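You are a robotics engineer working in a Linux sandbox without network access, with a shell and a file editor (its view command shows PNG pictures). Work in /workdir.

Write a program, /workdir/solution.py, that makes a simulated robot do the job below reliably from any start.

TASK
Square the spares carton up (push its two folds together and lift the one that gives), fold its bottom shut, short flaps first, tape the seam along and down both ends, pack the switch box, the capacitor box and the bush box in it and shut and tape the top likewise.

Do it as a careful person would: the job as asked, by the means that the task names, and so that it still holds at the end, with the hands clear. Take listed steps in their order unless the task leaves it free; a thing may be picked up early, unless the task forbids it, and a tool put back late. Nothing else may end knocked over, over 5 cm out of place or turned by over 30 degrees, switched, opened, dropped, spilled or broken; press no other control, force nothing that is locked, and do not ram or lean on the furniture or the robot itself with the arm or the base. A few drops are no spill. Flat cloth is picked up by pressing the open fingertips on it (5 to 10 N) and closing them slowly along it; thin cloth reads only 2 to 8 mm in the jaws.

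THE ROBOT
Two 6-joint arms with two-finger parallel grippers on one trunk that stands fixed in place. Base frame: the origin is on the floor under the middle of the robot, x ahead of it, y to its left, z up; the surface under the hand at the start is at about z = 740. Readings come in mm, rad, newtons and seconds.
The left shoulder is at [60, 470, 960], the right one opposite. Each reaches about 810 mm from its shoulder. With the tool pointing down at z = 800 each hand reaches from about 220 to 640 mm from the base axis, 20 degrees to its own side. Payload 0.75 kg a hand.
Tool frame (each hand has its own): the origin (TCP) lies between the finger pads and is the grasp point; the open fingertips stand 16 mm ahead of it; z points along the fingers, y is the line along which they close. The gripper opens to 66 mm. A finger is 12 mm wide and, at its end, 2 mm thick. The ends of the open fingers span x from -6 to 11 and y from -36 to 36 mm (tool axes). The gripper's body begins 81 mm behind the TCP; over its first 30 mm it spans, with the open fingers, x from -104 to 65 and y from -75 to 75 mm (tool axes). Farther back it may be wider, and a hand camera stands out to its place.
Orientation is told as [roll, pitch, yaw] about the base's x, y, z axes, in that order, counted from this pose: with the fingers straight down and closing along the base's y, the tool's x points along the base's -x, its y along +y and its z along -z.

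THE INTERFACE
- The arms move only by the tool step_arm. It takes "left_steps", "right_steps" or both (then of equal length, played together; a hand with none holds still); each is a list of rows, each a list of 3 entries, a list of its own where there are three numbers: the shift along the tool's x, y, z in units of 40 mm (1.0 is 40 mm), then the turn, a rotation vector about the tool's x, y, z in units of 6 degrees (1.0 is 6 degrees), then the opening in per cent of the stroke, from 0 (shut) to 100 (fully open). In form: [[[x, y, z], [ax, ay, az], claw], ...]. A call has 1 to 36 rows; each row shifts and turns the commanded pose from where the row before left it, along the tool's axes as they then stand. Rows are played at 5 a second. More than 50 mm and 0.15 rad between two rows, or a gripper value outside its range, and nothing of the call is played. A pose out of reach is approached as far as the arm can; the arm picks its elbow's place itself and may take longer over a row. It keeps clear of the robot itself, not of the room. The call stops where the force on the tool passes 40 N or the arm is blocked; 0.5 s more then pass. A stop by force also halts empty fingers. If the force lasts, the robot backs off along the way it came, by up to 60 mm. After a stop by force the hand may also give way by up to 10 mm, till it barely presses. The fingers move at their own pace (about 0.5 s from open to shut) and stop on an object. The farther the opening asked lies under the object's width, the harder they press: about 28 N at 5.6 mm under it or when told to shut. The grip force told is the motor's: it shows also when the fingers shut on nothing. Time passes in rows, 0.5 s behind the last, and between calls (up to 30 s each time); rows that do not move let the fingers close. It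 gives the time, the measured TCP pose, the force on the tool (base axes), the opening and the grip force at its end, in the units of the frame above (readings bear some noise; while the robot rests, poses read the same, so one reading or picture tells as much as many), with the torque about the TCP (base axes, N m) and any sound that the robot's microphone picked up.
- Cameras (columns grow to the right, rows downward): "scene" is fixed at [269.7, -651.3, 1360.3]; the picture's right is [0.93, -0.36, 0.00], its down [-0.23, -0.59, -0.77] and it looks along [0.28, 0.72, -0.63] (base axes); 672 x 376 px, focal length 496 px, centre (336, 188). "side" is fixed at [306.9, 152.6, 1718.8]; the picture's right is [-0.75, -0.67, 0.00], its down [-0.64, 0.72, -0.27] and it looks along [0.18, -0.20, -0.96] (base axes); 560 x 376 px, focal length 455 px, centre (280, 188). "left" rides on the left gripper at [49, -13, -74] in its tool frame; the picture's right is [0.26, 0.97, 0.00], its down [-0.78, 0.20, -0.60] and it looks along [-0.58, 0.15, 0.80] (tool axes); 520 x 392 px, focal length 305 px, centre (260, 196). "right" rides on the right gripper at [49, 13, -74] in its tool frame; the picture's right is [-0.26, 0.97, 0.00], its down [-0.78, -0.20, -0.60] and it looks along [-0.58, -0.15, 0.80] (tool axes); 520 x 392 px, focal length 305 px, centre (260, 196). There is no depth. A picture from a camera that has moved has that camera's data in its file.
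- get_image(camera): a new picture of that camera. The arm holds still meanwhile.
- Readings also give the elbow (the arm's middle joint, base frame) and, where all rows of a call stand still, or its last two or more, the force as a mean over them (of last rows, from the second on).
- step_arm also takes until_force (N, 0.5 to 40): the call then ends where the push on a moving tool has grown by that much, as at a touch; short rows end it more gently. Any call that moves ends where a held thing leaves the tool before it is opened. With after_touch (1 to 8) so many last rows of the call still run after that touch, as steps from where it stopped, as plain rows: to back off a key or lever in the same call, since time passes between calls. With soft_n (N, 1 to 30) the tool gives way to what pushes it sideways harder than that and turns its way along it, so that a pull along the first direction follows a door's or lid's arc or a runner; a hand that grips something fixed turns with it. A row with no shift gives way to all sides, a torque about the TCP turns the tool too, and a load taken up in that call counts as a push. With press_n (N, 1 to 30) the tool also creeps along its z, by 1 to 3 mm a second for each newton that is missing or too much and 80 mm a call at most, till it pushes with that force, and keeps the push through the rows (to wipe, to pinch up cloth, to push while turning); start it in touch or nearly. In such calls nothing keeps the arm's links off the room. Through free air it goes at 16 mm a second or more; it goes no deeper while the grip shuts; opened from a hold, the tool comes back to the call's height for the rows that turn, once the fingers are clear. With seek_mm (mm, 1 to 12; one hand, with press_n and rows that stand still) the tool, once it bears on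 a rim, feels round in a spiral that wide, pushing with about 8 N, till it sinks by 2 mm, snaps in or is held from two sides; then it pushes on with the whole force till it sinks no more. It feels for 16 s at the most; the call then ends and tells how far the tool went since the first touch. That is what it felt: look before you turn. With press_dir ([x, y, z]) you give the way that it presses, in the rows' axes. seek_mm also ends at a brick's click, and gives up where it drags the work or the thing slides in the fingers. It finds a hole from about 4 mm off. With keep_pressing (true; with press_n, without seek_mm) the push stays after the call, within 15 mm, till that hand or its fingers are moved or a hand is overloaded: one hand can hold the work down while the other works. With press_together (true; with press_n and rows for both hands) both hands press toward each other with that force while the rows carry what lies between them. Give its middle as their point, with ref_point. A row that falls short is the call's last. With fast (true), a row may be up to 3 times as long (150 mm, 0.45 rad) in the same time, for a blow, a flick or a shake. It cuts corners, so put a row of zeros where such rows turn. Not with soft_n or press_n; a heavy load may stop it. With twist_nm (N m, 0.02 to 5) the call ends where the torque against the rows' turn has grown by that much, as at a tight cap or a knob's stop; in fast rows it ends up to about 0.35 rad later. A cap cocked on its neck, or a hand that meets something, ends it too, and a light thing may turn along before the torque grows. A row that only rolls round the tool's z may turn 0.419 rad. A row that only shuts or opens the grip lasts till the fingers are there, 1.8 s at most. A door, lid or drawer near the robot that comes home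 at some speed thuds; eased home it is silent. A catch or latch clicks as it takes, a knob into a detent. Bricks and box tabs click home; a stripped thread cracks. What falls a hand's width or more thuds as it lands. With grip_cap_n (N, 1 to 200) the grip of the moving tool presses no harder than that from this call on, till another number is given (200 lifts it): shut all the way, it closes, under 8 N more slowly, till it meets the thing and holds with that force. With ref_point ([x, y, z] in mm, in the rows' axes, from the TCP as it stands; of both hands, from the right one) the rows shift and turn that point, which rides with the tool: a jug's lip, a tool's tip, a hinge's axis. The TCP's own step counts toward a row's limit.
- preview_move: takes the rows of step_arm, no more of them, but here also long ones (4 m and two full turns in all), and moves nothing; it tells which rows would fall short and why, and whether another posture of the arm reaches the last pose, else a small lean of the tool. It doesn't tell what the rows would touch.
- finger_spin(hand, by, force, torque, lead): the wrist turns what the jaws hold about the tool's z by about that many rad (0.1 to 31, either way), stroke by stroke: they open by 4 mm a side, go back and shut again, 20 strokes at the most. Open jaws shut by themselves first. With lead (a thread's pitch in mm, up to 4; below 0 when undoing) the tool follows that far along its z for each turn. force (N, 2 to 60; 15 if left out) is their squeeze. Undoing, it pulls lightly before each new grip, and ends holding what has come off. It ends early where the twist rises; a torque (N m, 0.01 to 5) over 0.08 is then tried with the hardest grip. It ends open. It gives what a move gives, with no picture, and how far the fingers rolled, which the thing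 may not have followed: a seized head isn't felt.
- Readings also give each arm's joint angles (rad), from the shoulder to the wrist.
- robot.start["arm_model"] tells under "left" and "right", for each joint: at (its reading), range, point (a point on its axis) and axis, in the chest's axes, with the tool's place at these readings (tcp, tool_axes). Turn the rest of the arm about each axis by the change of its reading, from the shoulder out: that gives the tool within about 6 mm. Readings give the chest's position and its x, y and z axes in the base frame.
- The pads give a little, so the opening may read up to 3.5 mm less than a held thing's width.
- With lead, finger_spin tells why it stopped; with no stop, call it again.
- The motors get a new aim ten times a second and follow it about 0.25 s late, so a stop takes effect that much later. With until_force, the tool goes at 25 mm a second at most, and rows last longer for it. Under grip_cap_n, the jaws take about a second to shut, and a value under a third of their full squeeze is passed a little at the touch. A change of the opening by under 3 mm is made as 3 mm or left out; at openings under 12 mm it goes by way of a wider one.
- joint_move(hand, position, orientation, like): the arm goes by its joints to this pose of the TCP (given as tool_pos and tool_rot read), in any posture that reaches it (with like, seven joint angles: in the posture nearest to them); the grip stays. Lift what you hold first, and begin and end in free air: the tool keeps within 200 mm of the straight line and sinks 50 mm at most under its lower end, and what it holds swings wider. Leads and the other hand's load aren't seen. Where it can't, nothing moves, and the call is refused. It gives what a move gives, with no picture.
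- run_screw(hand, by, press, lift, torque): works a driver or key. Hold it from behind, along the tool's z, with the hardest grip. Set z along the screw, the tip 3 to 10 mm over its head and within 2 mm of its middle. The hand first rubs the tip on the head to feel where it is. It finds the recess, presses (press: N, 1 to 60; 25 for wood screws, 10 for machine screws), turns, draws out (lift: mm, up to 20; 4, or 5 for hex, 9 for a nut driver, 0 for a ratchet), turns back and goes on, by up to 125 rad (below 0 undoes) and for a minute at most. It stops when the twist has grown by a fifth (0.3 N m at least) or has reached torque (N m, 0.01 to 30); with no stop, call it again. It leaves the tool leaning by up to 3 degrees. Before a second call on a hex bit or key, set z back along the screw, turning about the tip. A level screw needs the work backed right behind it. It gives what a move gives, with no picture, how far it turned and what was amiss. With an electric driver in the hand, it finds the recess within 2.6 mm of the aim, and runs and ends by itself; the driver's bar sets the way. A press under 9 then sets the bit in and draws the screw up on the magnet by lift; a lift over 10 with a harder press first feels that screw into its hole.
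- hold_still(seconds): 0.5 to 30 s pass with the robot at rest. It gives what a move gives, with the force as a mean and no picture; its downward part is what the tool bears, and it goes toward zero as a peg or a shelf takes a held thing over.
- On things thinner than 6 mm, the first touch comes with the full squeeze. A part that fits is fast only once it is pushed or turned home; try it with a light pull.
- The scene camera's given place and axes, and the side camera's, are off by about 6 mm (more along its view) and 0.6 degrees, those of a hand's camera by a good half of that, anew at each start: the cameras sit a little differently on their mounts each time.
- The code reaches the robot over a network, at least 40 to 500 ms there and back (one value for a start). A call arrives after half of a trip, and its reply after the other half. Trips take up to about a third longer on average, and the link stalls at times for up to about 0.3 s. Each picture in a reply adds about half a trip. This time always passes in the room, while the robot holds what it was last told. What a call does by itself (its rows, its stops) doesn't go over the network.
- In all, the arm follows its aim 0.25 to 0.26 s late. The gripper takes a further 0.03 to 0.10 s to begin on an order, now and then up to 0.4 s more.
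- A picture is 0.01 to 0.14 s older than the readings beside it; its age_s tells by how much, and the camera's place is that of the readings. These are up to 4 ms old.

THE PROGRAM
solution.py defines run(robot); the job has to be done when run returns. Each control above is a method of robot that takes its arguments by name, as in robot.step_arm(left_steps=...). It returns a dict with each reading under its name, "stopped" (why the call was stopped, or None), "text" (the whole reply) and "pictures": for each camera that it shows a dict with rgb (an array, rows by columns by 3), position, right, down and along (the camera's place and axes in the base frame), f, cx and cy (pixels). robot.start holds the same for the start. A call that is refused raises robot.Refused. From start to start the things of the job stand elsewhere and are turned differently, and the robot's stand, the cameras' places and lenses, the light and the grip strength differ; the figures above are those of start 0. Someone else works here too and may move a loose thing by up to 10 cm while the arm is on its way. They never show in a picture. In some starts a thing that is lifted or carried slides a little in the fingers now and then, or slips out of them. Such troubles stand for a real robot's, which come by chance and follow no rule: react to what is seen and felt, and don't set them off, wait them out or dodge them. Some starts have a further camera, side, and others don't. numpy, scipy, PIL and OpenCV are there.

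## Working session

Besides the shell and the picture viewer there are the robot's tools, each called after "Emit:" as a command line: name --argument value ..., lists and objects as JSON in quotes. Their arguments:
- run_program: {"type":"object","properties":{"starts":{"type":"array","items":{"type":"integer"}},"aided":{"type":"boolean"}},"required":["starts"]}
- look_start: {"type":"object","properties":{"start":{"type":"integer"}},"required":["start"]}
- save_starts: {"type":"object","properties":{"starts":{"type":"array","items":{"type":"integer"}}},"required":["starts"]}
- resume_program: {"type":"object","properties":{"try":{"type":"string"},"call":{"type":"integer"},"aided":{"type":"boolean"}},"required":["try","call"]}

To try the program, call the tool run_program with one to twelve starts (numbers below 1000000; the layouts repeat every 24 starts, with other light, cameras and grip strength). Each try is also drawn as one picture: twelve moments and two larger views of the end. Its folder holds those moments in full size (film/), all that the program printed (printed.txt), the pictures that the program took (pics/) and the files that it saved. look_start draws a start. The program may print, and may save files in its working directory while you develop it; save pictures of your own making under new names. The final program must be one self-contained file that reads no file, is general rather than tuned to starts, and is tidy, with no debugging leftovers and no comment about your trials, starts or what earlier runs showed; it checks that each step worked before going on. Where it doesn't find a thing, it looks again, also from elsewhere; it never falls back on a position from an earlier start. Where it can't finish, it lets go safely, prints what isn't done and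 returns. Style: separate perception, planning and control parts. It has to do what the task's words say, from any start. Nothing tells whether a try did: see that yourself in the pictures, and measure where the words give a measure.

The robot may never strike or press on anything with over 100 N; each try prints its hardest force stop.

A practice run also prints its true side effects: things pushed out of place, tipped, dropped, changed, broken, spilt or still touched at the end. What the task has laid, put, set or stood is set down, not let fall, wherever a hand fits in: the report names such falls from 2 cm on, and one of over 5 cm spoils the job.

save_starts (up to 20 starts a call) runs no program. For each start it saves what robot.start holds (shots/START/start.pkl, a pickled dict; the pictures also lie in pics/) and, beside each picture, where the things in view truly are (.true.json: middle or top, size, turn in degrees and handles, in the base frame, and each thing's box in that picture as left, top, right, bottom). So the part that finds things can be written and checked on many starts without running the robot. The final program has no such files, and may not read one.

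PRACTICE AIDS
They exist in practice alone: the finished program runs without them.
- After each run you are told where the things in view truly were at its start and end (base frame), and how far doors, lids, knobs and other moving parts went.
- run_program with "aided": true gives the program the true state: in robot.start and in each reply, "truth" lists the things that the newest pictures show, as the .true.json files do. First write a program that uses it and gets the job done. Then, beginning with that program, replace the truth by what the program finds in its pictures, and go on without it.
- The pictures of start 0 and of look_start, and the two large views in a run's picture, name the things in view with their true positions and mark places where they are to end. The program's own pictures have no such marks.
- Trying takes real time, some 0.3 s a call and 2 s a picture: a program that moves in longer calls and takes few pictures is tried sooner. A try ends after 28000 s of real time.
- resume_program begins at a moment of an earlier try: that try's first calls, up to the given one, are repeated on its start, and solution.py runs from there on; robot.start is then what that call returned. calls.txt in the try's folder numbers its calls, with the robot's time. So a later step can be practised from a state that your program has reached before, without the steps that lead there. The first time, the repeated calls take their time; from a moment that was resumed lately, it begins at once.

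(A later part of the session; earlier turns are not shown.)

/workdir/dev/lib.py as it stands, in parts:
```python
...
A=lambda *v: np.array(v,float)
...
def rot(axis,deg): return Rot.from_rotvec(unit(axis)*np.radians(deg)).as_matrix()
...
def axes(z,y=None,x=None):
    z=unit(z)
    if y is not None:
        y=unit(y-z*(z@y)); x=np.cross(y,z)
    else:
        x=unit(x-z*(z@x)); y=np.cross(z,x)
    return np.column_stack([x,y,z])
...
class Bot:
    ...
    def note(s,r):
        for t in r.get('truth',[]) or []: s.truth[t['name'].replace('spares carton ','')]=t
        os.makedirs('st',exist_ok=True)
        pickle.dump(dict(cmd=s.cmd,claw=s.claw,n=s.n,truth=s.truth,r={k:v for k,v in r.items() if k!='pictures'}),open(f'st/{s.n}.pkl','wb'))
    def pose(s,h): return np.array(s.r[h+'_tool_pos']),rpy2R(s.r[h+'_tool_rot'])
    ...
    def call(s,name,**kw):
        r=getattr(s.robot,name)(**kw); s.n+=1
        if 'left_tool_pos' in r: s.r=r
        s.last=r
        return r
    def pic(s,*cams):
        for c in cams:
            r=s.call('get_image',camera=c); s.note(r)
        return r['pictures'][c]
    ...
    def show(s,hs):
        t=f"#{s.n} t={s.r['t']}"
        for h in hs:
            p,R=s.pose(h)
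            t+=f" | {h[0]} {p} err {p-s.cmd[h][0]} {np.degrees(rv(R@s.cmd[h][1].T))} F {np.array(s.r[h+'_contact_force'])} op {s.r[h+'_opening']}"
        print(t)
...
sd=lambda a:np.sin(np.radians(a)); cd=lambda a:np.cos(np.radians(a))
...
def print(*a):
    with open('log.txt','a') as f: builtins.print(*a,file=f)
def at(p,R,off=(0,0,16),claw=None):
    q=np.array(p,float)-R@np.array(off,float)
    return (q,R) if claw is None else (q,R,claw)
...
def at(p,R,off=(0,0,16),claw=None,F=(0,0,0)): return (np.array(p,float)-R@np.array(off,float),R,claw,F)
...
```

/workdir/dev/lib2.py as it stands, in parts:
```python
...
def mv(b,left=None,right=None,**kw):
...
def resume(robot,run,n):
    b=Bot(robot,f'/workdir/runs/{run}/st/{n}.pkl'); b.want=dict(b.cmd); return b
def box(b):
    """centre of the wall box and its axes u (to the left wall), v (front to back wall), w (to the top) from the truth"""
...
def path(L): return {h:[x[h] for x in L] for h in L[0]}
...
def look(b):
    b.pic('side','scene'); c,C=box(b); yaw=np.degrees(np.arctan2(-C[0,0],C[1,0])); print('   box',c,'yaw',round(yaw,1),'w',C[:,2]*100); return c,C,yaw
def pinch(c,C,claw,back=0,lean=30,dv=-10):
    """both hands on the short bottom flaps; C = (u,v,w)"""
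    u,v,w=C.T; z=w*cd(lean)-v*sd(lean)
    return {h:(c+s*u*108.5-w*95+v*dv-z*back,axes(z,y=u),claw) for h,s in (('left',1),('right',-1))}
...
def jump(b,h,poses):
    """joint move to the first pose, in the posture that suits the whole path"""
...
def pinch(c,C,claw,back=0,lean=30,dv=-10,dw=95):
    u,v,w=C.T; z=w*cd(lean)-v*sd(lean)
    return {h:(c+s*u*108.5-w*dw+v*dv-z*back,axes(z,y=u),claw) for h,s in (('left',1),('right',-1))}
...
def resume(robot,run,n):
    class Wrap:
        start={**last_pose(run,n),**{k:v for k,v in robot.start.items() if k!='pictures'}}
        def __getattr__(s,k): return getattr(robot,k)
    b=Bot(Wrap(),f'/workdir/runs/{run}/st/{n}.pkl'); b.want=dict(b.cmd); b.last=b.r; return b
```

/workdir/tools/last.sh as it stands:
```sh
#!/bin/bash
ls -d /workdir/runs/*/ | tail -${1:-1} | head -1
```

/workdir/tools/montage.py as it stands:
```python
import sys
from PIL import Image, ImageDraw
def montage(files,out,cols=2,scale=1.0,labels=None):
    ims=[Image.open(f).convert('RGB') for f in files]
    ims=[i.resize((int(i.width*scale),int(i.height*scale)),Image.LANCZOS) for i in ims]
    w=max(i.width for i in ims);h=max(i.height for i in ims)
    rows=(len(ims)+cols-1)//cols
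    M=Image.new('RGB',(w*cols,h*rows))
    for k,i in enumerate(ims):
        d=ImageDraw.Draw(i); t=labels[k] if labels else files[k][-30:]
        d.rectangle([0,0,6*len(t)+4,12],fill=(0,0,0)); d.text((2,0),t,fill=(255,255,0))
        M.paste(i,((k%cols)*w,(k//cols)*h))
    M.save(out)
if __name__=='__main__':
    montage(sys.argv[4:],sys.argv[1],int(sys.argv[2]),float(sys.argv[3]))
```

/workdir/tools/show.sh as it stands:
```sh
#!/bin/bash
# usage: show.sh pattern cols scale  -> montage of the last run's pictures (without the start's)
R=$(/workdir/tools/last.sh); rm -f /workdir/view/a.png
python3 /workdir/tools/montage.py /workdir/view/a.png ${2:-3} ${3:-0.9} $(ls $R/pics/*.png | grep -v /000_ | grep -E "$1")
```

Emit:
resume_program --try "018_start22" --call 88 --aided true

```text
start 22: the program ran to its end; ended at 269 s after 17 calls; force stops 0; side effects: spares carton back bottom is still touched; spares carton front bottom is still touched; picture: runs/019_start22/film.png
truly, at the start (base frame, mm): spares carton middle [452.0, 30.0, 742.0], turned -90.0 degrees; switch box middle [537.0, 285.0, 762.0], turned -87.0 degrees; spares carton inside top [410.0, 30.0, 818.0], turned -90.0 degrees; capacitor box middle [367.0, 285.0, 761.0], turned -93.0 degrees; bush box middle [452.0, 285.0, 759.0], turned -90.0 degrees; spares tray middle [452.0, 285.0, 746.0], turned -90.0 degrees; spares carton back bottom flap middle [366.0, -120.0, 751.0], turned to 0.0 degrees (shut 90.0, open 0.0); spares carton front bottom flap middle [366.0, 30.0, 742.0], turned to 0.0 degrees (shut 90.0, open 0.0); spares carton left bottom flap middle [370.0, 65.0, 748.0], turned to 0.0 degrees (shut 90.0, open 0.0); spares carton back wall middle [452.0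, -120.0, 751.0], turned to 178.0 degrees (shut 90.0, open 0.0); spares carton left wall middle [452.0, 65.0, 748.0], turned to 2.0 degrees (shut 90.0, open 0.0); spares carton back top flap middle [539.0, -120.0, 751.0], turned to 0.0 degrees (shut 90.0, open 0.0); spares carton front top flap middle [539.0, 30.0, 742.0], turned to 0.0 degrees (shut 90.0, open 0.0); spares carton left top flap middle [535.0, 65.0, 748.0], turned to 0.0 degrees (shut 90.0, open 0.0); leaflet middle [742.0, -45.0, 873.0], turned -90.0 degrees; red tape gun middle [472.0, -375.0, 769.0], turned 0.0 degrees
truly, at the end (base frame, mm): spares carton middle [338.0, -188.0, 919.0], turned 4.0 degrees; switch box middle [537.0, 285.0, 762.0], turned -87.0 degrees; spares carton inside top [327.0, -105.0, 944.0], turned 4.0 degrees; capacitor box middle [367.0, 285.0, 761.0], turned -93.0 degrees; bush box middle [452.0, 285.0, 759.0], turned -90.0 degrees; spares carton back bottom flap middle [365.0, -35.0, 983.0], turned to 13.3 degrees (shut 90.0, open 0.0); spares carton front bottom flap middle [322.0, -179.0, 1002.0], turned to -11.7 degrees (shut 90.0, open 0.0); spares carton right bottom flap middle [455.0, -92.0, 1008.0], turned to -1.9 degrees (shut 90.0, open 0.0); spares carton back wall middle [381.0, -42.0, 899.0], turned to 109.6 degrees (shut 90.0, open 0.0); spares carton right wall middle [469.0, -107.0, 929.0], turned to 70.4 degrees (shut 90.0, open 0.0); spares carton left bottom flap middle [257.0, -115.0, 966.0], turned to 36.2 degrees (shut 90.0, open 0.0); spares carton front top flap middle [355.0, -205.0, 835.0], turned to -0.9 degrees (shut 90.0, open 0.0); spares carton right top flap middle [486.0, -123.0, 850.0], turned to -1.4 degrees (shut 90.0, open 0.0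); spares carton back top flap middle [398.0, -62.0, 817.0], turned to 6.0 degrees (shut 90.0, open 0.0); spares carton left wall middle [250.0, -123.0, 889.0], turned to 70.4 degrees (shut 90.0, open 0.0); spares carton left top flap middle [266.0, -138.0, 809.0], turned to 0.2 degrees (shut 90.0, open 0.0)
truly, parts that move: spares carton back bottom flap turns from 90 (shut) to 0 (open) degrees: 0 at the start, 0 to 13.3 on the way, 13.3 at the end; spares carton front bottom flap turns from 90 (shut) to 0 (open) degrees: 0 at the start, -11.7 to 1.6 on the way, -11.7 at the end; spares carton left bottom flap turns from 90 (shut) to 0 (open) degrees: 0 at the start, -1.7 to 52.1 on the way, 36.2 at the end; spares carton back wall turns from 90 (shut) to 0 (open) degrees: 178 at the start, 87.2 to 178 on the way, 109.6 at the end; spares carton left wall turns from 90 (shut) to 0 (open) degrees: 2 at the start, 2 to 92.8 on the way, 70.4 at the end; spares carton back top flap turns from 90 (shut) to 0 (open) degrees: 0 at the start, 0 to 18.5 on the way, 6 at the end; spares carton front top flap turns from 90 (shut) to 0 (open) degrees: 0 at the start, -0.9 to 13.9 on the way, -0.9 at the end; spares carton left top flap turns from 90 (shut) to 0 (open) degrees: 0 at the start, -0.2 to 0.2 on the way, 0.2 at the end
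```

```bash
cd /workdir; R=$(tools/last.sh); cat $R/log.txt | cut -c1-220; tools/show.sh "scene" 3 0.8
```

```text
#89 |l [ 298   18 1005] e[ 3 -1 -6] F[ 3 -5  1] |r [ 497 -188 1012] e[-2  0  3] F[-6 -4 -3] || [345, -148, 864] y-46 t90 w90.2 B[1 0 -1 1] T[-0 1 -0 0]
Q jump left [ 1.2  0.2  1.6 -0.2  0.9  0.5] margin 0.51 took 1.9 None
#90 |l [297  15 994] e[ 3  0 -5] F[ 2 -3  1] || [345, -148, 864] y-46 t90 w90.2 B[1 0 -1 1] T[-0 1 -0 0]
Q jump right [ 0.4  0.8  0.7  0.5  1.9 -1.9] margin 0.31 took 2.1 None
#91 |r [ 505 -202 1003] e[-1  2  4] F[-4 -2 -2] || [345, -148, 864] y-46 t90 w90.2 B[1 0 -1 1] T[-0 1 -0 0]
#92 |l [350 -46 938] e[-4  1  3] F[-3  4  0] |r [ 448 -144  931] e[ 2 -2 -4] F[5 2 0] || [313, -107, 864] y-44 t90 w88.9 B[1 0 42 2] T[-0 1 -0 0]
#94 |l [354 -51 933] e[  9 -14  48] F[ 4 -6 24] |r [ 455 -149  892] e[0 3 6] F[1 1 1] || [310, -105, 866] y-43 t90 w88.6 B[2 0 52 2] T[0 1 -0 0]
#96 |l [351 -42 985] e[  0   1 -14] F[-1  0 -4] |r [ 448 -144  990] e[-2  1 -9] F[-1  0 -2] || [310, -102, 864] y-44 t90 w88.7 B[1 0 36 2] T[-0 1 -0 0]
   box [364.6 -47.9 864. ] yaw 45.9 w [   0.     0.1 -100. ]
#99 |l [ 441   24 1024] e[-1  0  7] F[1 1 1] |r [ 357 -212 1017] e[ 3 -2 -2] F[2 1 1] || [310, -102, 864] y-44 t90 w88.7 B[1 0 36 2] T[-0 1 -0 0]
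#100 |l [434  -2 942] e[56 36 18] F[ 3 19  9] |r [ 444 -182  940] e[ 26 -33  12] F[ -2 -19  12] || [353, -158, 864] y-8 t92 w80.0 B[-4 10 36 -0] T[-1 18 -0 -2]
   box [375.9 -84.3 862. ] yaw 79.0 w [  -0.3   -2.6 -100. ]
#103 |l [401 -13 997] e[  8  11 -20] F[-1  7 -4] |r [ 415 -183 1008] e[ 12 -20 -12] F[ 2 -8 -3] || [338, -188, 918] y5 t101 w70.4 B[-12 13 36 -2] T[-1 6 0 -1]
   box [ 359.6 -115.   908.5] yaw 88.3 w [ 19.  -18.5 -96.4]
```

View /workdir/view/a.png

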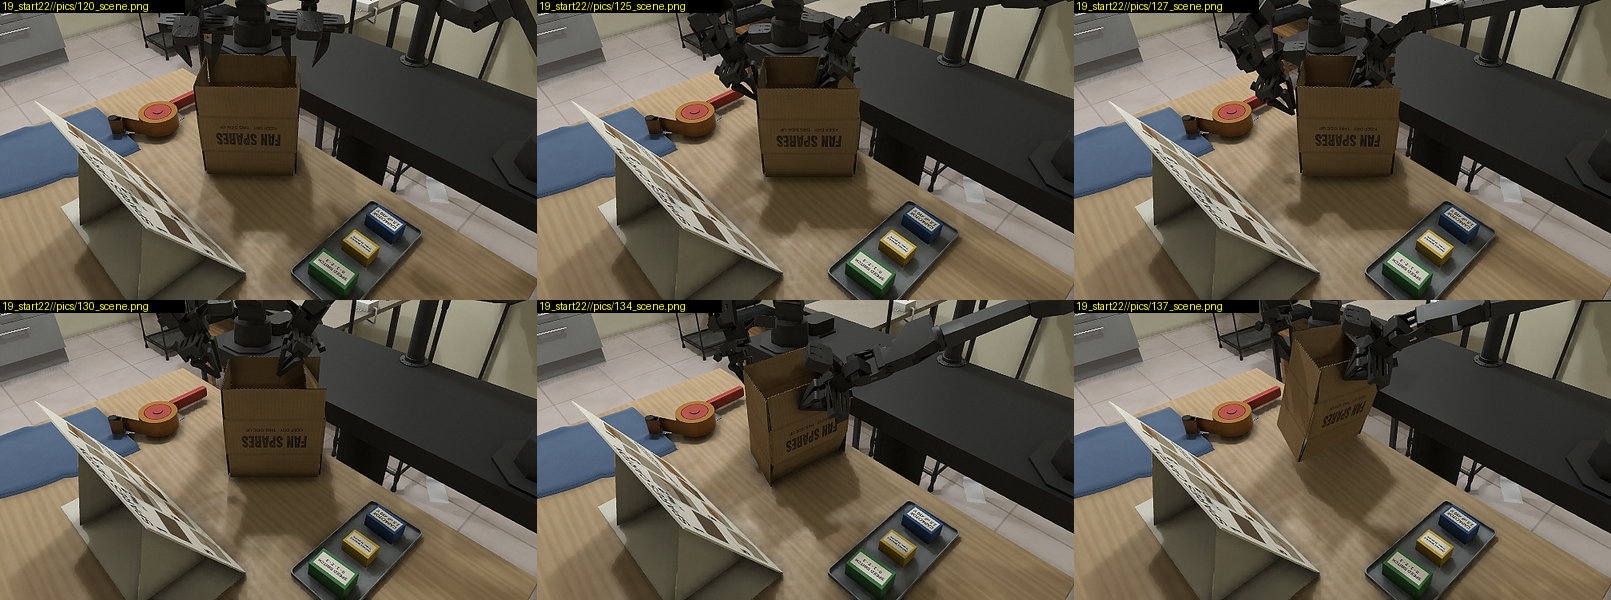

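```bash
cd /workdir
cat > solution.py <<'EOF'
import sys; sys.path.insert(0,'/workdir/dev')
from lib2 import *
def run(robot):
    b=resume(robot,'018_start22',84)
    C2=rot(Z,45)@rot(Y,90)@np.column_stack([Y,Z,X]); c2=A(395,-85,848)
    P=lambda c,C,claw,back=0:pinch(c,C,claw,back,3,0,90)
    b.mv(**{h:(*w,(0,0,-3)) for h,w in P(c2,C2,0).items()},mm=8,hold=1)
    b.mv(left=(*P(c2,C2,0)['left'],(0,0,-8)),right=P(c2,C2,70)['right'],hold=2)
    b.mv(right=P(c2,C2,70,65)['right'])
    c,C,yaw=look(b); u,v,w=C.T; top=A(c[0],c[1],912)
    def short(s,a,r=55,claw=35): return at(top-4*Z+s*u*(108.5-r*sd(a))+Z*r*cd(a),axes(-s*u*sd(25)-Z*cd(25),x=s*u),claw=claw)
    def fold(h,s):
        W=[short(s,-25,105),short(s,-30,65)]+[short(s,a) for a in (-10,10,30,50,70,90,105,115)]
        b.jump(h,W); b.mv(**{h:W[0]})
        b.mv(**{h:W[1:6]},mm=12,hold=1); b.mv(**{h:W[6:8]},mm=12,hold=1); b.mv(**{h:W[8:]},mm=12,hold=1); b.pic('scene')
        b.mv(**{h:[short(s,90),short(s,20,110)]},mm=15,hold=1)
    fold('right',-1)
    c,C,yaw=look(b); u,v,w=C.T; top=A(c[0],c[1],912)
    hold=lambda dz,claw,F=0:(top-u*55-v*73.5+Z*dz,axes(-Z,x=u),claw,(0,0,-F))
    b.jump('right',[hold(125,70),hold(30,70)])
    b.mv(right=[hold(125,70),hold(30,70)],hold=1); b.mv(right=hold(30,0),hold=3)
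    b.mv(right=hold(30,0,8),left=P(c2,C2,70)['left'],hold=2)
    b.mv(left=P(c2,C2,70,65)['left'])
    c,C,yaw=look(b); u,v,w=C.T; top=A(c[0],c[1],912)
    fold('left',1)
    c,C,yaw=look(b); u,v,w=C.T; top=A(c[0],c[1],912)
    def long(s,a,r=58,F=0):
        if s>0: return at(top+u*50+v*(73.5-r*sd(a))+Z*r*cd(a),axes(-u*sd(40)-Z*cd(40)-0.35*v,x=u),claw=0,F=(0,0,-F))
        return at(top-u*50-v*(73.5-r*sd(a))+Z*r*cd(a),axes(u*sd(15)-Z*cd(15)+0.4*v,x=-u),claw=0,F=(0,0,-F))
    W=[long(1,-25,110),long(1,-30,65)]+[long(1,a) for a in (-10,10,30,50,70,86)]
    b.jump('left',W); b.mv(left=W[0]); b.mv(left=W[1:6],mm=12,hold=1); b.mv(left=W[6:]+[long(1,87,58,10)],mm=12,hold=1); b.pic('scene')
    p,R=b.want['right']; b.mv(right=(p,R,70),hold=2); b.mv(right=(p+85*Z,R))
    c,C,yaw=look(b); u,v,w=C.T; top=A(c[0],c[1],912)
    W=[long(-1,-25,110),long(-1,-30,65)]+[long(-1,a) for a in (-10,10,30,50,70,86)]
    b.jump('right',W); b.mv(right=W[0]); b.mv(right=W[1:6],mm=12,hold=1); b.mv(right=W[6:]+[long(-1,87,58,10)],mm=12,hold=1); b.pic('scene')
    b.mv(left=long(1,40,90),right=long(-1,40,90),mm=12,hold=1); look(b)
EOF
python3 tools/dry.py 018_start22 84
```

```text
#85 #86 #87 Q jump right [ 0.4  0.8  0.5  0.4  2.  -1.8] margin 0.17 took 0.0 None
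#90 #91 #92 #93 #94 #96 Q jump right [0.7 0.3 1.3 0.  1.6 1.5] margin 0.61 took 0.0 None
#99 #100 #101 #102 #103 Q jump left [ 1.1  0.2  1.5 -0.2  1.   0.4] margin 0.6 took 0.0 None
#106 #107 #108 #109 #110 #112 Q jump left [ 0.7  0.4  1.4  0.6  0.8 -0.3] margin 0.32 took 0.0 None
#115 #116 #117 #118 #120 #121 Q jump right [ 0.6 -0.1  1.9  0.4  1.1 -1.9] margin 0.7 took 0.0 None
#124 #125 #126 #127 #129 
```

Emit:
resume_program --try "018_start22" --call 84 --aided true

```text
start 22: the program ran to its end; ended at 308 s after 47 calls; force stops 0; side effects: spares carton front bottom is still touched; picture: runs/020_start22/film.png
truly, at the start (base frame, mm): spares carton middle [452.0, 30.0, 742.0], turned -90.0 degrees; switch box middle [537.0, 285.0, 762.0], turned -87.0 degrees; spares carton inside top [410.0, 30.0, 818.0], turned -90.0 degrees; capacitor box middle [367.0, 285.0, 761.0], turned -93.0 degrees; bush box middle [452.0, 285.0, 759.0], turned -90.0 degrees; spares tray middle [452.0, 285.0, 746.0], turned -90.0 degrees; spares carton back bottom flap middle [366.0, -120.0, 751.0], turned to 0.0 degrees (shut 90.0, open 0.0); spares carton front bottom flap middle [366.0, 30.0, 742.0], turned to 0.0 degrees (shut 90.0, open 0.0); spares carton left bottom flap middle [370.0, 65.0, 748.0], turned to 0.0 degrees (shut 90.0, open 0.0); spares carton back wall middle [452.0, -120.0, 751.0], turned to 178.0 degrees (shut 90.0, open 0.0); spares carton left wall middle [452.0, 65.0, 748.0], turned to 2.0 degrees (shut 90.0, open 0.0); spares carton back top flap middle [539.0, -120.0, 751.0], turned to 0.0 degrees (shut 90.0, open 0.0); spares carton front top flap middle [539.0, 30.0, 742.0], turned to 0.0 degrees (shut 90.0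, open 0.0); spares carton left top flap middle [535.0, 65.0, 748.0], turned to 0.0 degrees (shut 90.0, open 0.0); leaflet middle [742.0, -45.0, 873.0], turned -90.0 degrees; red tape gun middle [472.0, -375.0, 769.0], turned 0.0 degrees
truly, at the end (base frame, mm): spares carton middle [542.0, -228.0, 879.0], turned 39.0 degrees; switch box middle [537.0, 285.0, 762.0], turned -87.0 degrees; spares carton inside top [491.0, -165.0, 912.0], turned 39.0 degrees; capacitor box middle [367.0, 285.0, 761.0], turned -93.0 degrees; bush box middle [452.0, 285.0, 759.0], turned -90.0 degrees; spares carton front bottom flap middle [532.0, -216.0, 963.0], turned to 9.3 degrees (shut 90.0, open 0.0); spares carton back bottom flap middle [495.0, -74.0, 949.0], turned to 1.5 degrees (shut 90.0, open 0.0); spares carton left bottom flap middle [427.0, -217.0, 953.0], turned to -1.9 degrees (shut 90.0, open 0.0); spares carton right bottom flap middle [604.0, -78.0, 953.0], turned to -0.9 degrees (shut 90.0, open 0.0); spares carton back wall middle [500.0, -81.0, 863.0], turned to 113.6 degrees (shut 90.0, open 0.0); spares carton left wall middle [434.0, -224.0, 871.0], turned to 66.4 degrees (shut 90.0, open 0.0); spares carton right wall middle [609.0, -85.0, 871.0], turned to 66.4 degrees (shut 90.0, open 0.0); spares carton front top flap middle [548.0, -235.0, 793.0], turned to -0.6 degrees (shut 90.0, open 0.0); spares carton left top flap middle [439.0, -231.0, 789.0], turned to -0.2 degrees (shut 90.0, open 0.0); spares carton back top flap middle [507.0, -89.0, 778.0], turned to 0.9 degrees (shut 90.0, open 0.0); spares carton right top flap middle [613.0, -92.0, 789.0], turned to 1.3 degrees (shut 90.0, open 0.0)
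truly, parts that move: spares carton back bottom flap turns from 90 (shut) to 0 (open) degrees: 0 at the start, 0 to 3.7 on the way, 1.5 at the end; spares carton front bottom flap turns from 90 (shut) to 0 (open) degrees: 0 at the start, -4.9 to 25.1 on the way, 9.3 at the end; spares carton left bottom flap turns from 90 (shut) to 0 (open) degrees: 0 at the start, -13 to 15.8 on the way, -1.9 at the end; spares carton back wall turns from 90 (shut) to 0 (open) degrees: 178 at the start, 87.2 to 178 on the way, 113.6 at the end; spares carton left wall turns from 90 (shut) to 0 (open) degrees: 2 at the start, 2 to 92.8 on the way, 66.4 at the end; spares carton back top flap turns from 90 (shut) to 0 (open) degrees: 0 at the start, -1.2 to 2.6 on the way, 0.9 at the end; spares carton front top flap turns from 90 (shut) to 0 (open) degrees: 0 at the start, -1.3 to 13.9 on the way, -0.6 at the end; spares carton left top flap turns from 90 (shut) to 0 (open) degrees: 0 at the start, -0.2 to 0 on the way, -0.2 at the end
```

```bash
cd /workdir; R=$(tools/last.sh); cat $R/log.txt | grep -v ^Q | cut -c1-220; tools/show.sh "scene" 5 0.6
```

```text
#85 |l [318 -10 946] e[ 0 -1  8] F[ 0 -2 10] |r [ 477 -166  945] e[ 6 -4  7] F[ 4  2 10] || [346, -143, 864] y-47 t90 w90.3 B[1 0 -3 2] T[-0 3 -0 0]
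#86 |l [318 -10 946] e[ 0 -1  8] F[ 1 -2 14] |r [ 474 -163  941] e[ 2 -1  3] F[2 1 1] || [346, -143, 864] y-47 t90 w90.3 B[1 0 -3 1] T[-0 3 -0 0]
#87 |r [ 474 -162 1006] e[ 0 -3  3] F[-6 -4 -2] || [346, -144, 864] y-47 t90 w90.3 B[1 0 -3 1] T[-0 2 -0 0]
   box [401.5 -90.5 864. ] yaw 43.4 w [   0.    0. -100.]
#90 |r [ 510 -206 1021] e[-1  1  3] F[-5 -3 -1] || [346, -144, 864] y-47 t90 w90.3 B[1 0 -3 1] T[-0 2 -0 0]
#91 |r [ 511 -205 1019] e[-1  1  1] F[3 1 2] || [346, -144, 864] y-47 t90 w90.3 B[1 0 -3 1] T[-0 2 -0 0]
#92 |r [ 475 -172  954] e[ 23 -28  -4] F[12 -4  2] || [344, -143, 866] y-47 t90 w90.3 B[1 0 -1 15] T[1 2 -0 0]
#93 |r [ 478 -174  929] e[ 35 -40   7] F[ 14 -10   7] || [340, -142, 866] y-46 t90 w89.7 B[1 0 1 2] T[3 -0 -0 0]
#94 |r [ 481 -172  924] e[ 34 -34  25] F[ 10 -12  20] || [342, -140, 864] y-46 t90 w89.4 B[1 0 -0 3] T[1 1 -0 0]
#96 |r [ 456 -151 1028] e[ 1 -4  3] F[-6 -4 -2] || [360, -130, 891] y-32 t94 w75.8 B[-2 0 16 2] T[1 -0 -0 0]
   box [415.8 -77.7 890.6] yaw 53.0 w [ 21.8 -23.1 -94.8]
#99 |r [ 416 -167 1052] e[ 3  0 -6] F[4 2 1] || [366, -124, 890] y-28 t96 w71.3 B[-3 0 15 1] T[0 0 -0 0]
#100 |r [ 414 -168  965] e[ 2 -1  2] F[2 1 3] || [375, -107, 888] y-18 t98 w62.3 B[-5 0 15 1] T[-1 2 -0 0]
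#101 |r [ 414 -168  965] e[ 2 -1  2] F[2 0 2] || [375, -107, 887] y-18 t98 w62.3 B[-5 0 15 1] T[-1 2 -0 0]
#102 |l [317  -8 935] e[-2  0 -3] F[-1  2 -1] |r [ 412 -169  958] e[ 0 -2 -5] F[0 0 2] || [378, -116, 864] y-37 t90 w67.9 B[1 0 2 1] T[-1 2 -0 0]
#103 |l [ 318   -6 1006] e[-3  0  3] F[-3  6 -2] || [378, -116, 864] y-37 t90 w67.9 B[1 0 2 1] T[-1 2 -0 0]
   box [443.1 -75.  864. ] yaw 46.5 w [   0.    0. -100.]
#106 |l [ 330   35 1012] e[ 3  0 -6] F[ 2 -5  1] || [378, -116, 864] y-37 t90 w67.9 B[1 0 2 1] T[-1 2 -0 0]
#107 |l [ 330   36 1011] e[ 3  1 -6] F[ 1 -2 -1] || [378, -116, 864] y-37 t90 w67.9 B[1 0 2 1] T[-1 2 -0 0]
#108 |l [386 -25 960] e[-4  0  2] F[-4  5 -1] || [425, -150, 864] y-31 t90 w74.1 B[1 0 5 1] T[-1 2 -0 0]
#109 |l [396 -35 928] e[-3 -2  6] F[-2  2  1] || [442, -159, 864] y-30 t90 w74.8 B[1 0 5 1] T[-1 1 -0 0]
#110 |l [395 -32 907] e[-1 -2  8] F[ 1 -2  2] || [443, -160, 864] y-30 t90 w74.8 B[1 0 5 1] T[-1 1 -0 0]
#112 |l [ 389  -20 1012] e[  2   1 -14] F[ 1  0 -2] || [443, -160, 864] y-30 t90 w74.8 B[1 0 5 1] T[-1 1 -0 0]
   box [ 497.  -105.2  864. ] yaw 54.9 w [   0.    0. -100.]
#115 |l [ 522   33 1016] e[ 2  1 -8] F[ 4 -4  1] || [443, -159, 864] y-30 t90 w74.9 B[1 0 5 1] T[-1 1 -0 0]
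#116 |l [ 522   32 1014] e[ 2  0 -9] F[ 2 -1 -1] || [443, -159, 864] y-30 t90 w74.9 B[1 0 5 1] T[-1 1 -0 0]
#117 |l [503 -13 976] e[35 29 15] F[ 0 11  6] || [442, -159, 864] y-28 t90 w68.3 B[1 4 5 1] T[-1 1 -0 2]
#118 |l [482 -32 914] e[ 22  22 -13] F[2 3 2] || [438, -165, 864] y-18 t90 w52.5 B[10 1 -4 -1] T[1 -1 -0 1]
#120 |r [ 410 -171  957] e[-2 -4 -6] F[-3 -2  1] || [445, -168, 871] y-16 t93 w52.8 B[25 1 -13 -1] T[1 -1 -0 1]
#121 |r [ 413 -169 1041] e[ 1 -2 -7] F[-1 -1 -2] || [457, -237, 864] y-11 t90 w66.4 B[9 1 -2 -1] T[1 -0 -0 1]
   box [ 499.5 -173.2  864. ] yaw 71.5 w [   0.    0. -100.]
#124 |r [ 510 -308 1030] e[-1  2  4] F[-3  0  1] || [457, -237, 864] y-11 t90 w67.0 B[9 1 -2 -1] T[1 -0 -0 1]
#125 |r [ 510 -308 1030] e[-1  2  4] F[-1  0  1] || [457, -237, 864] y-11 t90 w67.0 B[9 1 -2 -1] T[1 -0 -0 1]
#126 |r [ 539 -227  967] e[ 0 -4  4] F[-4 -2  0] || [470, -218, 864] y-6 t90 w68.2 B[10 1 -2 -1] T[0 0 -0 1]
#127 |r [ 544 -217  921] e[ 0 -6 -8] F[ 1 -1  0] || [479, -208, 864] y-1 t90 w66.6 B[10 1 -2 -1] T[-1 2 -0 1]
   UNREACH left [ 449.6 -134.4  992.5] -4 [ 1.   1.1  0.2 -0.2  1.1  0.9]
   SHORT out of reach, approached as far as the arm can: row 11 (row 11: the arm is stretched; short by 5.0 mm and 0.017 rad) of 12
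#129 |l [ 452 -128  996] e[3 7 4] F[-1  3  1] |r [ 546 -214  991] e[ 2 -3 -5] F[1 0 0] || [534, -232, 876] y39 t95 w62.5 B[9 2 -2 -1] T[-1 1 -0 1]
   box [ 521.3 -154.5  871. ] yaw 121.4 w [  6.9  -8.8 -99.4]
```

View /workdir/view/a.png

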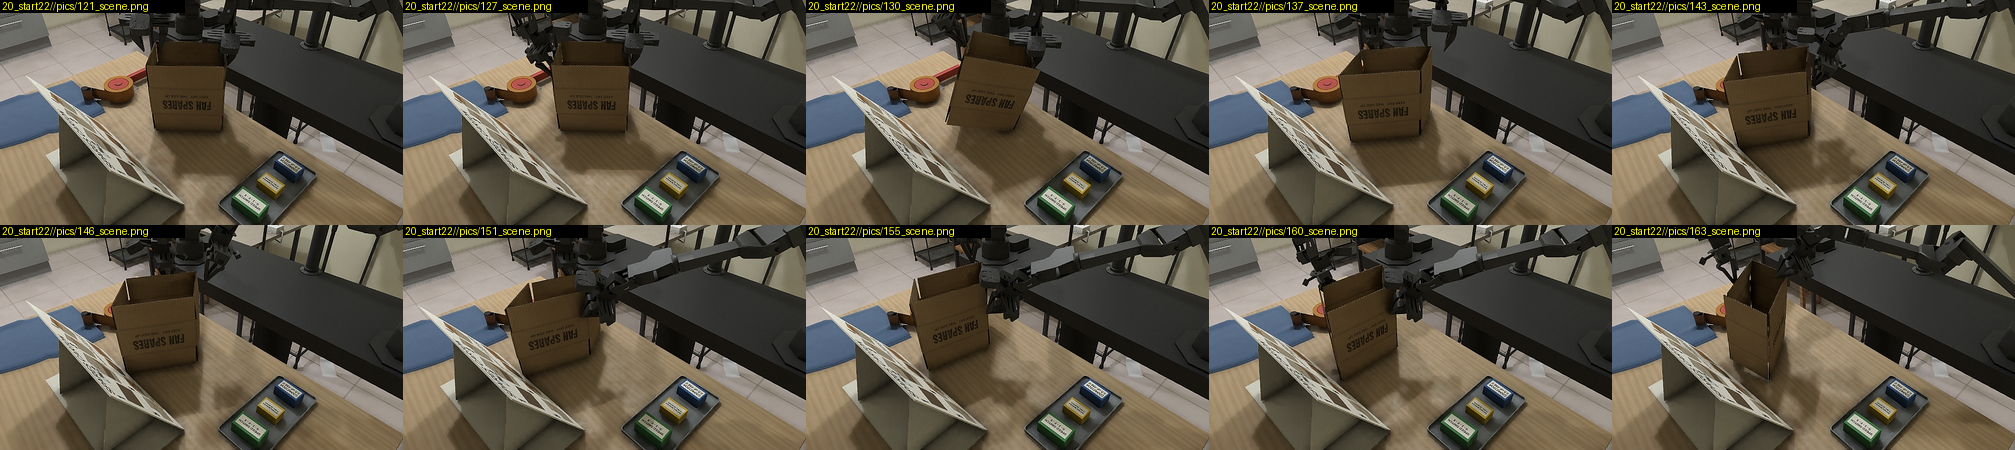

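```bash
cd /workdir; cat > solution.py <<'EOF'
import sys; sys.path.insert(0,'/workdir/dev')
from lib2 import *
def run(robot):
    b=resume(robot,'020_start22',89)
    c,C=box(b); u,v,w=C.T; top=A(c[0],c[1],912)
    s=-1; h='right'; hinge=top-4*Z+s*u*108.5
    R=axes(-s*u*sd(15)-Z*cd(15),x=s*u)
    def short(a,r=58,F=0,claw=35):
        n=-s*u*cd(a)-Z*sd(a)
        return at(hinge-s*u*r*sd(a)+Z*r*cd(a)-5*n,R,claw=claw,F=n*F)
    def tell():
        p,R1=b.pose(h); t=p+16*R1[:,2]-hinge; print('      tip in',round(-s*u@t),'up',round(t[2]),'angle',round(np.degrees(np.arctan2(-s*u@t,t[2]))),'F in,down',round(s*u@b.r[h+'_contact_force'],1),b.r[h+'_contact_force'][2])
    W=[short(-25,100),short(-25,65)]+[short(a) for a in (0,50,90,115)]
    b.jump(h,W); b.mv(right=W[:2])
    for a in (0,15,30,45,60,75,90):
        b.mv(right=short(a,F=8 if a else 3),mm=10,hold=1); tell()
    b.pic('scene')
    for a in (75,60,45,30,45,60,75,90,105,120,135):
        b.mv(right=short(a,F=3),mm=10,hold=1); tell()
    b.pic('scene')
    b.mv(right=[short(90),short(40,80)],mm=10,hold=1); b.call('hold_still',seconds=10); b.note(b.r); b.show([h])
EOF
python3 tools/dry.py 020_start22 89
```

```text
Q jump right [ 0.4  0.7  0.7  0.3  1.8 -1.8] margin 0.32 took 0.0 None
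#90 #91 #92 #93 #94 #95 #96 #97 #98 #100 #101 #102 #103 #104 #105 #106 #107 #108 #109 #110 #112 #113 
```

Emit:
resume_program --try "020_start22" --call 89 --aided true

```text
start 22: the program ran to its end; ended at 288 s after 24 calls; force stops 0; side effects: spares carton left bottom is still touched; picture: runs/021_start22/film.png
truly, at the start (base frame, mm): spares carton middle [452.0, 30.0, 742.0], turned -90.0 degrees; switch box middle [537.0, 285.0, 762.0], turned -87.0 degrees; spares carton inside top [410.0, 30.0, 818.0], turned -90.0 degrees; capacitor box middle [367.0, 285.0, 761.0], turned -93.0 degrees; bush box middle [452.0, 285.0, 759.0], turned -90.0 degrees; spares tray middle [452.0, 285.0, 746.0], turned -90.0 degrees; spares carton back bottom flap middle [366.0, -120.0, 751.0], turned to 0.0 degrees (shut 90.0, open 0.0); spares carton front bottom flap middle [366.0, 30.0, 742.0], turned to 0.0 degrees (shut 90.0, open 0.0); spares carton left bottom flap middle [370.0, 65.0, 748.0], turned to 0.0 degrees (shut 90.0, open 0.0); spares carton back wall middle [452.0, -120.0, 751.0], turned to 178.0 degrees (shut 90.0, open 0.0); spares carton left wall middle [452.0, 65.0, 748.0], turned to 2.0 degrees (shut 90.0, open 0.0); spares carton back top flap middle [539.0, -120.0, 751.0], turned to 0.0 degrees (shut 90.0, open 0.0); spares carton front top flap middle [539.0, 30.0, 742.0], turned to 0.0 degrees (shut 90.0, open 0.0); spares carton left top flap middle [535.0, 65.0, 748.0], turned to 0.0 degrees (shut 90.0, open 0.0); leaflet middle [742.0, -45.0, 873.0], turned -90.0 degrees; red tape gun middle [472.0, -375.0, 769.0], turned 0.0 degrees
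truly, at the end (base frame, mm): spares carton middle [344.0, -145.0, 864.0], turned -47.0 degrees; switch box middle [537.0, 285.0, 762.0], turned -87.0 degrees; spares carton inside top [401.0, -93.0, 906.0], turned -47.0 degrees; capacitor box middle [367.0, 285.0, 761.0], turned -93.0 degrees; bush box middle [452.0, 285.0, 759.0], turned -90.0 degrees; spares carton left bottom flap middle [323.0, -8.0, 946.0], turned to -2.9 degrees (shut 90.0, open 0.0); spares carton right bottom flap middle [453.0, -151.0, 928.0], turned to 59.3 degrees (shut 90.0, open 0.0); spares carton left wall middle [324.0, -10.0, 864.0], turned to 91.0 degrees (shut 90.0, open 0.0); spares carton back bottom flap middle [455.0, -39.0, 950.0], turned to -0.4 degrees (shut 90.0, open 0.0); spares carton front bottom flap middle [345.0, -145.0, 950.0], turned to 1.1 degrees (shut 90.0, open 0.0); spares carton right wall middle [476.0, -174.0, 864.0], turned to 91.0 degrees (shut 90.0, open 0.0); spares carton back wall middle [455.0, -39.0, 864.0], turned to 89.0 degrees (shut 90.0, open 0.0); spares carton left top flap middle [324.0, -10.0, 781.0], turned to -0.2 degrees (shut 90.0, open 0.0); spares carton right top flap middle [475.0, -174.0, 782.0], turned to 0.1 degrees (shut 90.0, open 0.0); spares carton back top flap middle [455.0, -40.0, 778.0], turned to 1.6 degrees (shut 90.0, open 0.0); red tape gun middle [472.0, -384.0, 770.0], turned 3.0 degrees
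truly, parts that move: spares carton back bottom flap turns from 90 (shut) to 0 (open) degrees: 0 at the start, -2.6 to 0.2 on the way, -0.4 at the end; spares carton front bottom flap turns from 90 (shut) to 0 (open) degrees: 0 at the start, 0 to 1.2 on the way, 1.1 at the end; spares carton left bottom flap turns from 90 (shut) to 0 (open) degrees: 0 at the start, -2.9 to 0 on the way, -2.9 at the end; spares carton back wall turns from 90 (shut) to 0 (open) degrees: 178 at the start, 88.4 to 178 on the way, 89 at the end; spares carton left wall turns from 90 (shut) to 0 (open) degrees: 2 at the start, 2 to 91.6 on the way, 91 at the end; spares carton back top flap turns from 90 (shut) to 0 (open) degrees: 0 at the start, 0 to 3.5 on the way, 1.6 at the end; spares carton front top flap turns from 90 (shut) to 0 (open) degrees: 0 at the start, 0 to 0 on the way, 0 at the end; spares carton left top flap turns from 90 (shut) to 0 (open) degrees: 0 at the start, -0.2 to 0 on the way, -0.2 at the end
```

```bash
cd /workdir; R=$(tools/last.sh); cat $R/log.txt | grep -v ^Q | cut -c1-220; tools/show.sh "scene" 5 0.8
```

```text
#90 |r [ 509 -205 1015] e[-2  1  3] F[-6 -2 -2] || [346, -144, 864] y-47 t90 w90.3 B[1 0 -3 1] T[-0 2 -0 0]
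#91 |r [ 503 -197  974] e[ 2 -1 -7] F[7 3 1] || [346, -144, 864] y-47 t90 w90.3 B[1 0 -3 1] T[-0 2 -0 0]
#92 |r [ 482 -173  974] e[-1  3 -8] F[7 2 1] || [346, -144, 864] y-47 t90 w90.3 B[1 0 -3 4] T[-0 2 -0 0]
      tip in -2 up 50 angle -2 F in,down 3.4 1.0
#93 |r [ 471 -160  974] e[-1  4 -7] F[ 8 -1  2] || [345, -143, 865] y-47 t90 w90.3 B[1 0 -2 20] T[-0 2 -0 0]
      tip in 14 up 51 angle 15 F in,down 6.1 2.3
#94 |r [ 462 -151  968] e[ 0  3 -8] F[ 8 -1  2] || [345, -143, 865] y-47 t90 w90.4 B[1 0 -2 37] T[-0 2 -0 0]
      tip in 27 up 44 angle 32 F in,down 6.4 2.1
#95 |r [ 454 -145  958] e[  1   0 -10] F[8 0 4] || [345, -143, 865] y-47 t90 w90.6 B[1 0 -2 53] T[-0 2 -0 0]
      tip in 37 up 35 angle 47 F in,down 4.9 3.7
#96 |r [ 450 -141  948] e[ 3 -4 -8] F[ 6 -2  4] || [344, -144, 864] y-47 t90 w90.8 B[1 0 -2 65] T[-0 2 -0 0]
      tip in 43 up 25 angle 59 F in,down 5.4 3.7
#97 |r [ 447 -139  936] e[ 6 -7 -7] F[6 0 5] || [345, -145, 864] y-47 t90 w91.0 B[1 0 -3 82] T[-0 2 -0 0]
      tip in 46 up 12 angle 75 F in,down 3.6 4.8
#98 |r [ 447 -138  925] e[ 8 -8 -3] F[4 0 9] || [345, -145, 864] y-47 t90 w91.0 B[1 0 -3 98] T[-0 2 -0 0]
      tip in 46 up 2 angle 88 F in,down 3.2 9.2
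#100 |r [ 444 -138  935] e[ 3 -6 -8] F[ 1 -1  1] || [345, -145, 864] y-47 t90 w91.0 B[1 0 -3 84] T[-0 2 -0 0]
      tip in 49 up 11 angle 77 F in,down 1.3 0.9
#101 |r [ 444 -138  945] e[ -2   0 -12] F[1 1 0] || [345, -145, 864] y-47 t90 w91.0 B[1 0 -3 72] T[-0 2 -0 0]
      tip in 49 up 22 angle 66 F in,down -0.0 0.1
#102 |r [ 446 -139  960] e[-7  5 -8] F[-1 -2 -1] || [345, -145, 864] y-47 t90 w91.0 B[1 0 -3 57] T[-0 2 -0 0]
      tip in 46 up 36 angle 52 F in,down 0.7 -1.3
#103 |r [ 453 -146  971] e[-9  8 -5] F[-3 -2 -2] || [345, -145, 864] y-47 t90 w91.0 B[1 0 -3 51] T[-0 2 -0 0]
      tip in 37 up 48 angle 37 F in,down -0.7 -1.9
#104 |r [ 452 -142  963] e[-2  3 -5] F[5 3 2] || [345, -145, 864] y-47 t90 w91.0 B[1 0 -3 52] T[-0 2 -0 0]
      tip in 41 up 40 angle 46 F in,down 1.3 1.5
#105 |r [ 446 -136  949] e[ 0  1 -7] F[6 2 2] || [345, -145, 864] y-47 t90 w91.0 B[1 0 -3 67] T[-0 2 -0 0]
      tip in 49 up 26 angle 62 F in,down 3.0 1.7
#106 |r [ 443 -134  938] e[ 2 -2 -5] F[5 2 3] || [345, -145, 864] y-47 t90 w91.0 B[1 0 -3 80] T[-0 2 -0 0]
      tip in 52 up 15 angle 75 F in,down 1.4 3.3
#107 |r [ 443 -133  930] e[ 4 -3  2] F[2 0 4] || [345, -145, 864] y-47 t90 w91.0 B[1 0 -3 90] T[-0 2 -0 0]
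      tip in 53 up 7 angle 83 F in,down 1.4 3.7
#108 |r [ 445 -131  923] e[ 5 -1 10] F[ 0  0 10] || [345, -144, 864] y-47 t90 w91.0 B[1 -0 -3 99] T[-0 2 -0 0]
      tip in 53 up 0 angle 90 F in,down 0.5 10.3
#109 |r [ 449 -129  921] e[ 6  5 22] F[-1  1 16] || [346, -144, 864] y-47 t90 w91.0 B[1 -1 -3 102] T[-0 3 -0 0]
      tip in 52 up -3 angle 93 F in,down -1.3 15.7
#110 |r [ 453 -127  919] e[ 4 12 33] F[-2  3 21] || [346, -143, 864] y-47 t90 w91.0 B[1 -2 -3 106] T[-0 4 -0 0]
      tip in 50 up -5 angle 95 F in,down -3.8 21.4
#112 |r [ 444 -136  981] e[-3  1 -7] F[-1  0 -1] || [344, -145, 864] y-47 t90 w91.0 B[1 -0 -3 59] T[-0 2 -0 0]
#113 |r [ 445 -137  984] e[-1  1 -4] F[ 0  0 -1] || [344, -145, 864] y-47 t90 w91.0 B[1 -0 -3 59] T[-0 2 -0 0]
```

```bash
cd /workdir
cat > solution.py <<'EOF'
import sys; sys.path.insert(0,'/workdir/dev')
from lib2 import *
def run(robot):
    b=resume(robot,'020_start22',89)
    def frame(see=True):
        c,C=look(b)[:2] if see else box(b); return A(c[0],c[1],912),C[:,0],C[:,1]
    top,u,v=frame(False)
    def fold_short(h,s):
        hinge=top-4*Z+s*u*108.5
        def short(a,r=58,F=0):
            n=-s*u*cd(a)-Z*sd(a); t=15 if a<80 else 8
            return at(hinge-s*u*r*sd(a)+Z*r*cd(a)-5*n,axes(-s*u*sd(t)-Z*cd(t),x=s*u),claw=0,F=n*F)
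        W=[short(-25,100),short(-25,65),short(0,62,3)]+[short(a,60,7) for a in range(15,136,15)]
        b.jump(h,W); b.mv(**{h:W[:2]}); b.mv(**{h:W[2:9]},mm=10,hold=1); b.mv(**{h:W[9:]},mm=10,hold=1)
        b.mv(**{h:short(142,58,10)},mm=10,hold=1); b.pic('scene')
        b.mv(**{h:[short(100),short(20,110)]},mm=15,hold=1)
    def grab(h,s,du,t):
        R=axes(-s*u*sd(t)-Z*cd(t),x=s*u); g=top+u*du+s*v*73.5+Z*42
        W=[(g-R[:,2]*d,R,60) for d in (80,0)]
        b.jump(h,W); b.mv(**{h:W[0]}); b.mv(**{h:W[1]},mm=15,hold=1); b.mv(**{h:(g,R,0)},hold=3); b.mv(**{h:(g,R,0,(0,0,-12))},hold=1)
    def release(h,d=75):
        p,R=b.want[h]; b.mv(**{h:(p,R,60)},hold=2); b.mv(**{h:(p-d*R[:,2],R)})
    fold_short('right',-1); top,u,v=frame()
    grab('right',-1,-45,0); release('left'); top,u,v=frame()
    fold_short('left',1); top,u,v=frame()
    grab('left',1,55,35); release('right'); top,u,v=frame()
    def long(s,a,r=62,F=0,down=0):
        n=-s*v*cd(a)-Z*sd(a); p=top+s*v*(73.5-r*sd(a))+Z*r*cd(a)-3*n
        if s<0: return at(p-55*u,axes(u*sd(10)-Z*cd(10)+0.3*v,x=-u),claw=0,F=n*F-Z*down)
        return at(p+65*u-16*v,axes(-u*sd(35)-Z*cd(35),x=u),claw=45,F=n*F-Z*down)
    W=[long(-1,-25,105),long(-1,-25,68),long(-1,0,66,3)]+[long(-1,a,64,9) for a in range(15,91,15)]
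    b.jump('right',W); b.mv(right=W[:2]); b.mv(right=W[2:6],mm=10,hold=1); b.mv(right=W[6:]+[long(-1,90,62,18)],mm=10,hold=1); b.pic('scene')
    p,R=b.want['left']; b.mv(left=(p,R,45),hold=2); top,u,v=frame()
    W=[long(1,-5,64),long(1,0,64,3)]+[long(1,a,62,9) for a in range(15,91,15)]
    b.mv(left=W[:5],mm=10,hold=1); b.mv(left=W[5:]+[long(1,90,58,22)],mm=10,hold=1); b.pic('scene')
    b.mv(right=long(-1,40,110),hold=1); look(b)
EOF
python3 tools/dry.py 020_start22 89
```

```text
Q jump right [ 0.4  0.7  0.7  0.3  1.8 -1.8] margin 0.32 took 0.0 None
#90 #91 #92 #93 #94 #96 Q jump right [ 0.7  0.3  1.3  0.   1.6 -1.6] margin 0.63 took 0.0 None
#99 #100 #101 #102 #103 #104 #105 Q jump left [ 1.1  0.3  1.3 -0.1  1.3  0.3] margin 0.05 took 0.0 None
#108 #109    UNREACH left [366.6 -53.7 928.8] 3 [ 1.1  1.   0.4 -0.   1.6  0.2]
#110 #111 #112 #114 Q jump left [ 1.   0.3  1.5 -0.1  0.8  0.2] margin 0.54 took 0.0 None
#117 #118 #119 #120 #121 #122 #123 Q jump right [ 0.6 -0.1  1.8  0.2  1.1 -1.8] margin 0.81 took 0.0 None
#126 #127 #128 #129 #131 #134 #135 #137 
```

Emit:
resume_program --try "020_start22" --call 89 --aided true

```text
start 22: the program ran to its end; ended at 319 s after 50 calls; force stops 1, the hardest at 42 N; side effects: spares carton back bottom is still touched; spares carton left bottom is still touched; picture: runs/022_start22/film.png
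truly, at the start (base frame, mm): spares carton middle [452.0, 30.0, 742.0], turned -90.0 degrees; switch box middle [537.0, 285.0, 762.0], turned -87.0 degrees; spares carton inside top [410.0, 30.0, 818.0], turned -90.0 degrees; capacitor box middle [367.0, 285.0, 761.0], turned -93.0 degrees; bush box middle [452.0, 285.0, 759.0], turned -90.0 degrees; spares tray middle [452.0, 285.0, 746.0], turned -90.0 degrees; spares carton back bottom flap middle [366.0, -120.0, 751.0], turned to 0.0 degrees (shut 90.0, open 0.0); spares carton front bottom flap middle [366.0, 30.0, 742.0], turned to 0.0 degrees (shut 90.0, open 0.0); spares carton left bottom flap middle [370.0, 65.0, 748.0], turned to 0.0 degrees (shut 90.0, open 0.0); spares carton back wall middle [452.0, -120.0, 751.0], turned to 178.0 degrees (shut 90.0, open 0.0); spares carton left wall middle [452.0, 65.0, 748.0], turned to 2.0 degrees (shut 90.0, open 0.0); spares carton back top flap middle [539.0, -120.0, 751.0], turned to 0.0 degrees (shut 90.0, open 0.0); spares carton front top flap middle [539.0, 30.0, 742.0], turned to 0.0 degrees (shut 90.0, open 0.0); spares carton left top flap middle [535.0, 65.0, 748.0], turned to 0.0 degrees (shut 90.0, open 0.0); leaflet middle [742.0, -45.0, 873.0], turned -90.0 degrees; red tape gun middle [472.0, -375.0, 769.0], turned 0.0 degrees
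truly, at the end (base frame, mm): spares carton middle [453.0, -202.0, 904.0], turned 8.0 degrees; switch box middle [537.0, 285.0, 762.0], turned -87.0 degrees; spares carton inside top [441.0, -117.0, 919.0], turned 8.0 degrees; capacitor box middle [367.0, 285.0, 761.0], turned -93.0 degrees; bush box middle [452.0, 285.0, 759.0], turned -90.0 degrees; spares carton back bottom flap middle [439.0, -29.0, 936.0], turned to -1.7 degrees (shut 90.0, open 0.0); spares carton front bottom flap middle [450.0, -175.0, 986.0], turned to -0.9 degrees (shut 90.0, open 0.0); spares carton left bottom flap middle [362.0, -120.0, 946.0], turned to 48.1 degrees (shut 90.0, open 0.0); spares carton right bottom flap middle [523.0, -97.0, 938.0], turned to 61.7 degrees (shut 90.0, open 0.0); spares carton back wall middle [443.0, -57.0, 855.0], turned to 93.7 degrees (shut 90.0, open 0.0); spares carton right wall middle [559.0, -115.0, 879.0], turned to 86.3 degrees (shut 90.0, open 0.0); spares carton left wall middle [337.0, -145.0, 879.0], turned to 86.3 degrees (shut 90.0, open 0.0); spares carton back top flap middle [447.0, -89.0, 775.0], turned to 6.8 degrees (shut 90.0, open 0.0); spares carton right top flap middle [562.0, -141.0, 801.0], turned to 0.9 degrees (shut 90.0, open 0.0); spares carton front top flap middle [457.0, -228.0, 822.0], turned to 3.4 degrees (shut 90.0, open 0.0); spares carton left top flap middle [340.0, -171.0, 801.0], turned to -1.2 degrees (shut 90.0, open 0.0)
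truly, parts that move: spares carton back bottom flap turns from 90 (shut) to 0 (open) degrees: 0 at the start, -13.4 to 1.5 on the way, -1.7 at the end; spares carton front bottom flap turns from 90 (shut) to 0 (open) degrees: 0 at the start, -9.9 to 3.8 on the way, -0.9 at the end; spares carton left bottom flap turns from 90 (shut) to 0 (open) degrees: 0 at the start, -3 to 89.1 on the way, 48.1 at the end; spares carton back wall turns from 90 (shut) to 0 (open) degrees: 178 at the start, 89 to 178 on the way, 93.7 at the end; spares carton left wall turns from 90 (shut) to 0 (open) degrees: 2 at the start, 2 to 91 on the way, 86.3 at the end; spares carton back top flap turns from 90 (shut) to 0 (open) degrees: 0 at the start, -1.9 to 18.8 on the way, 6.8 at the end; spares carton front top flap turns from 90 (shut) to 0 (open) degrees: 0 at the start, -2.4 to 14.9 on the way, 3.4 at the end; spares carton left top flap turns from 90 (shut) to 0 (open) degrees: 0 at the start, -2.9 to 0 on the way, -1.2 at the end
```

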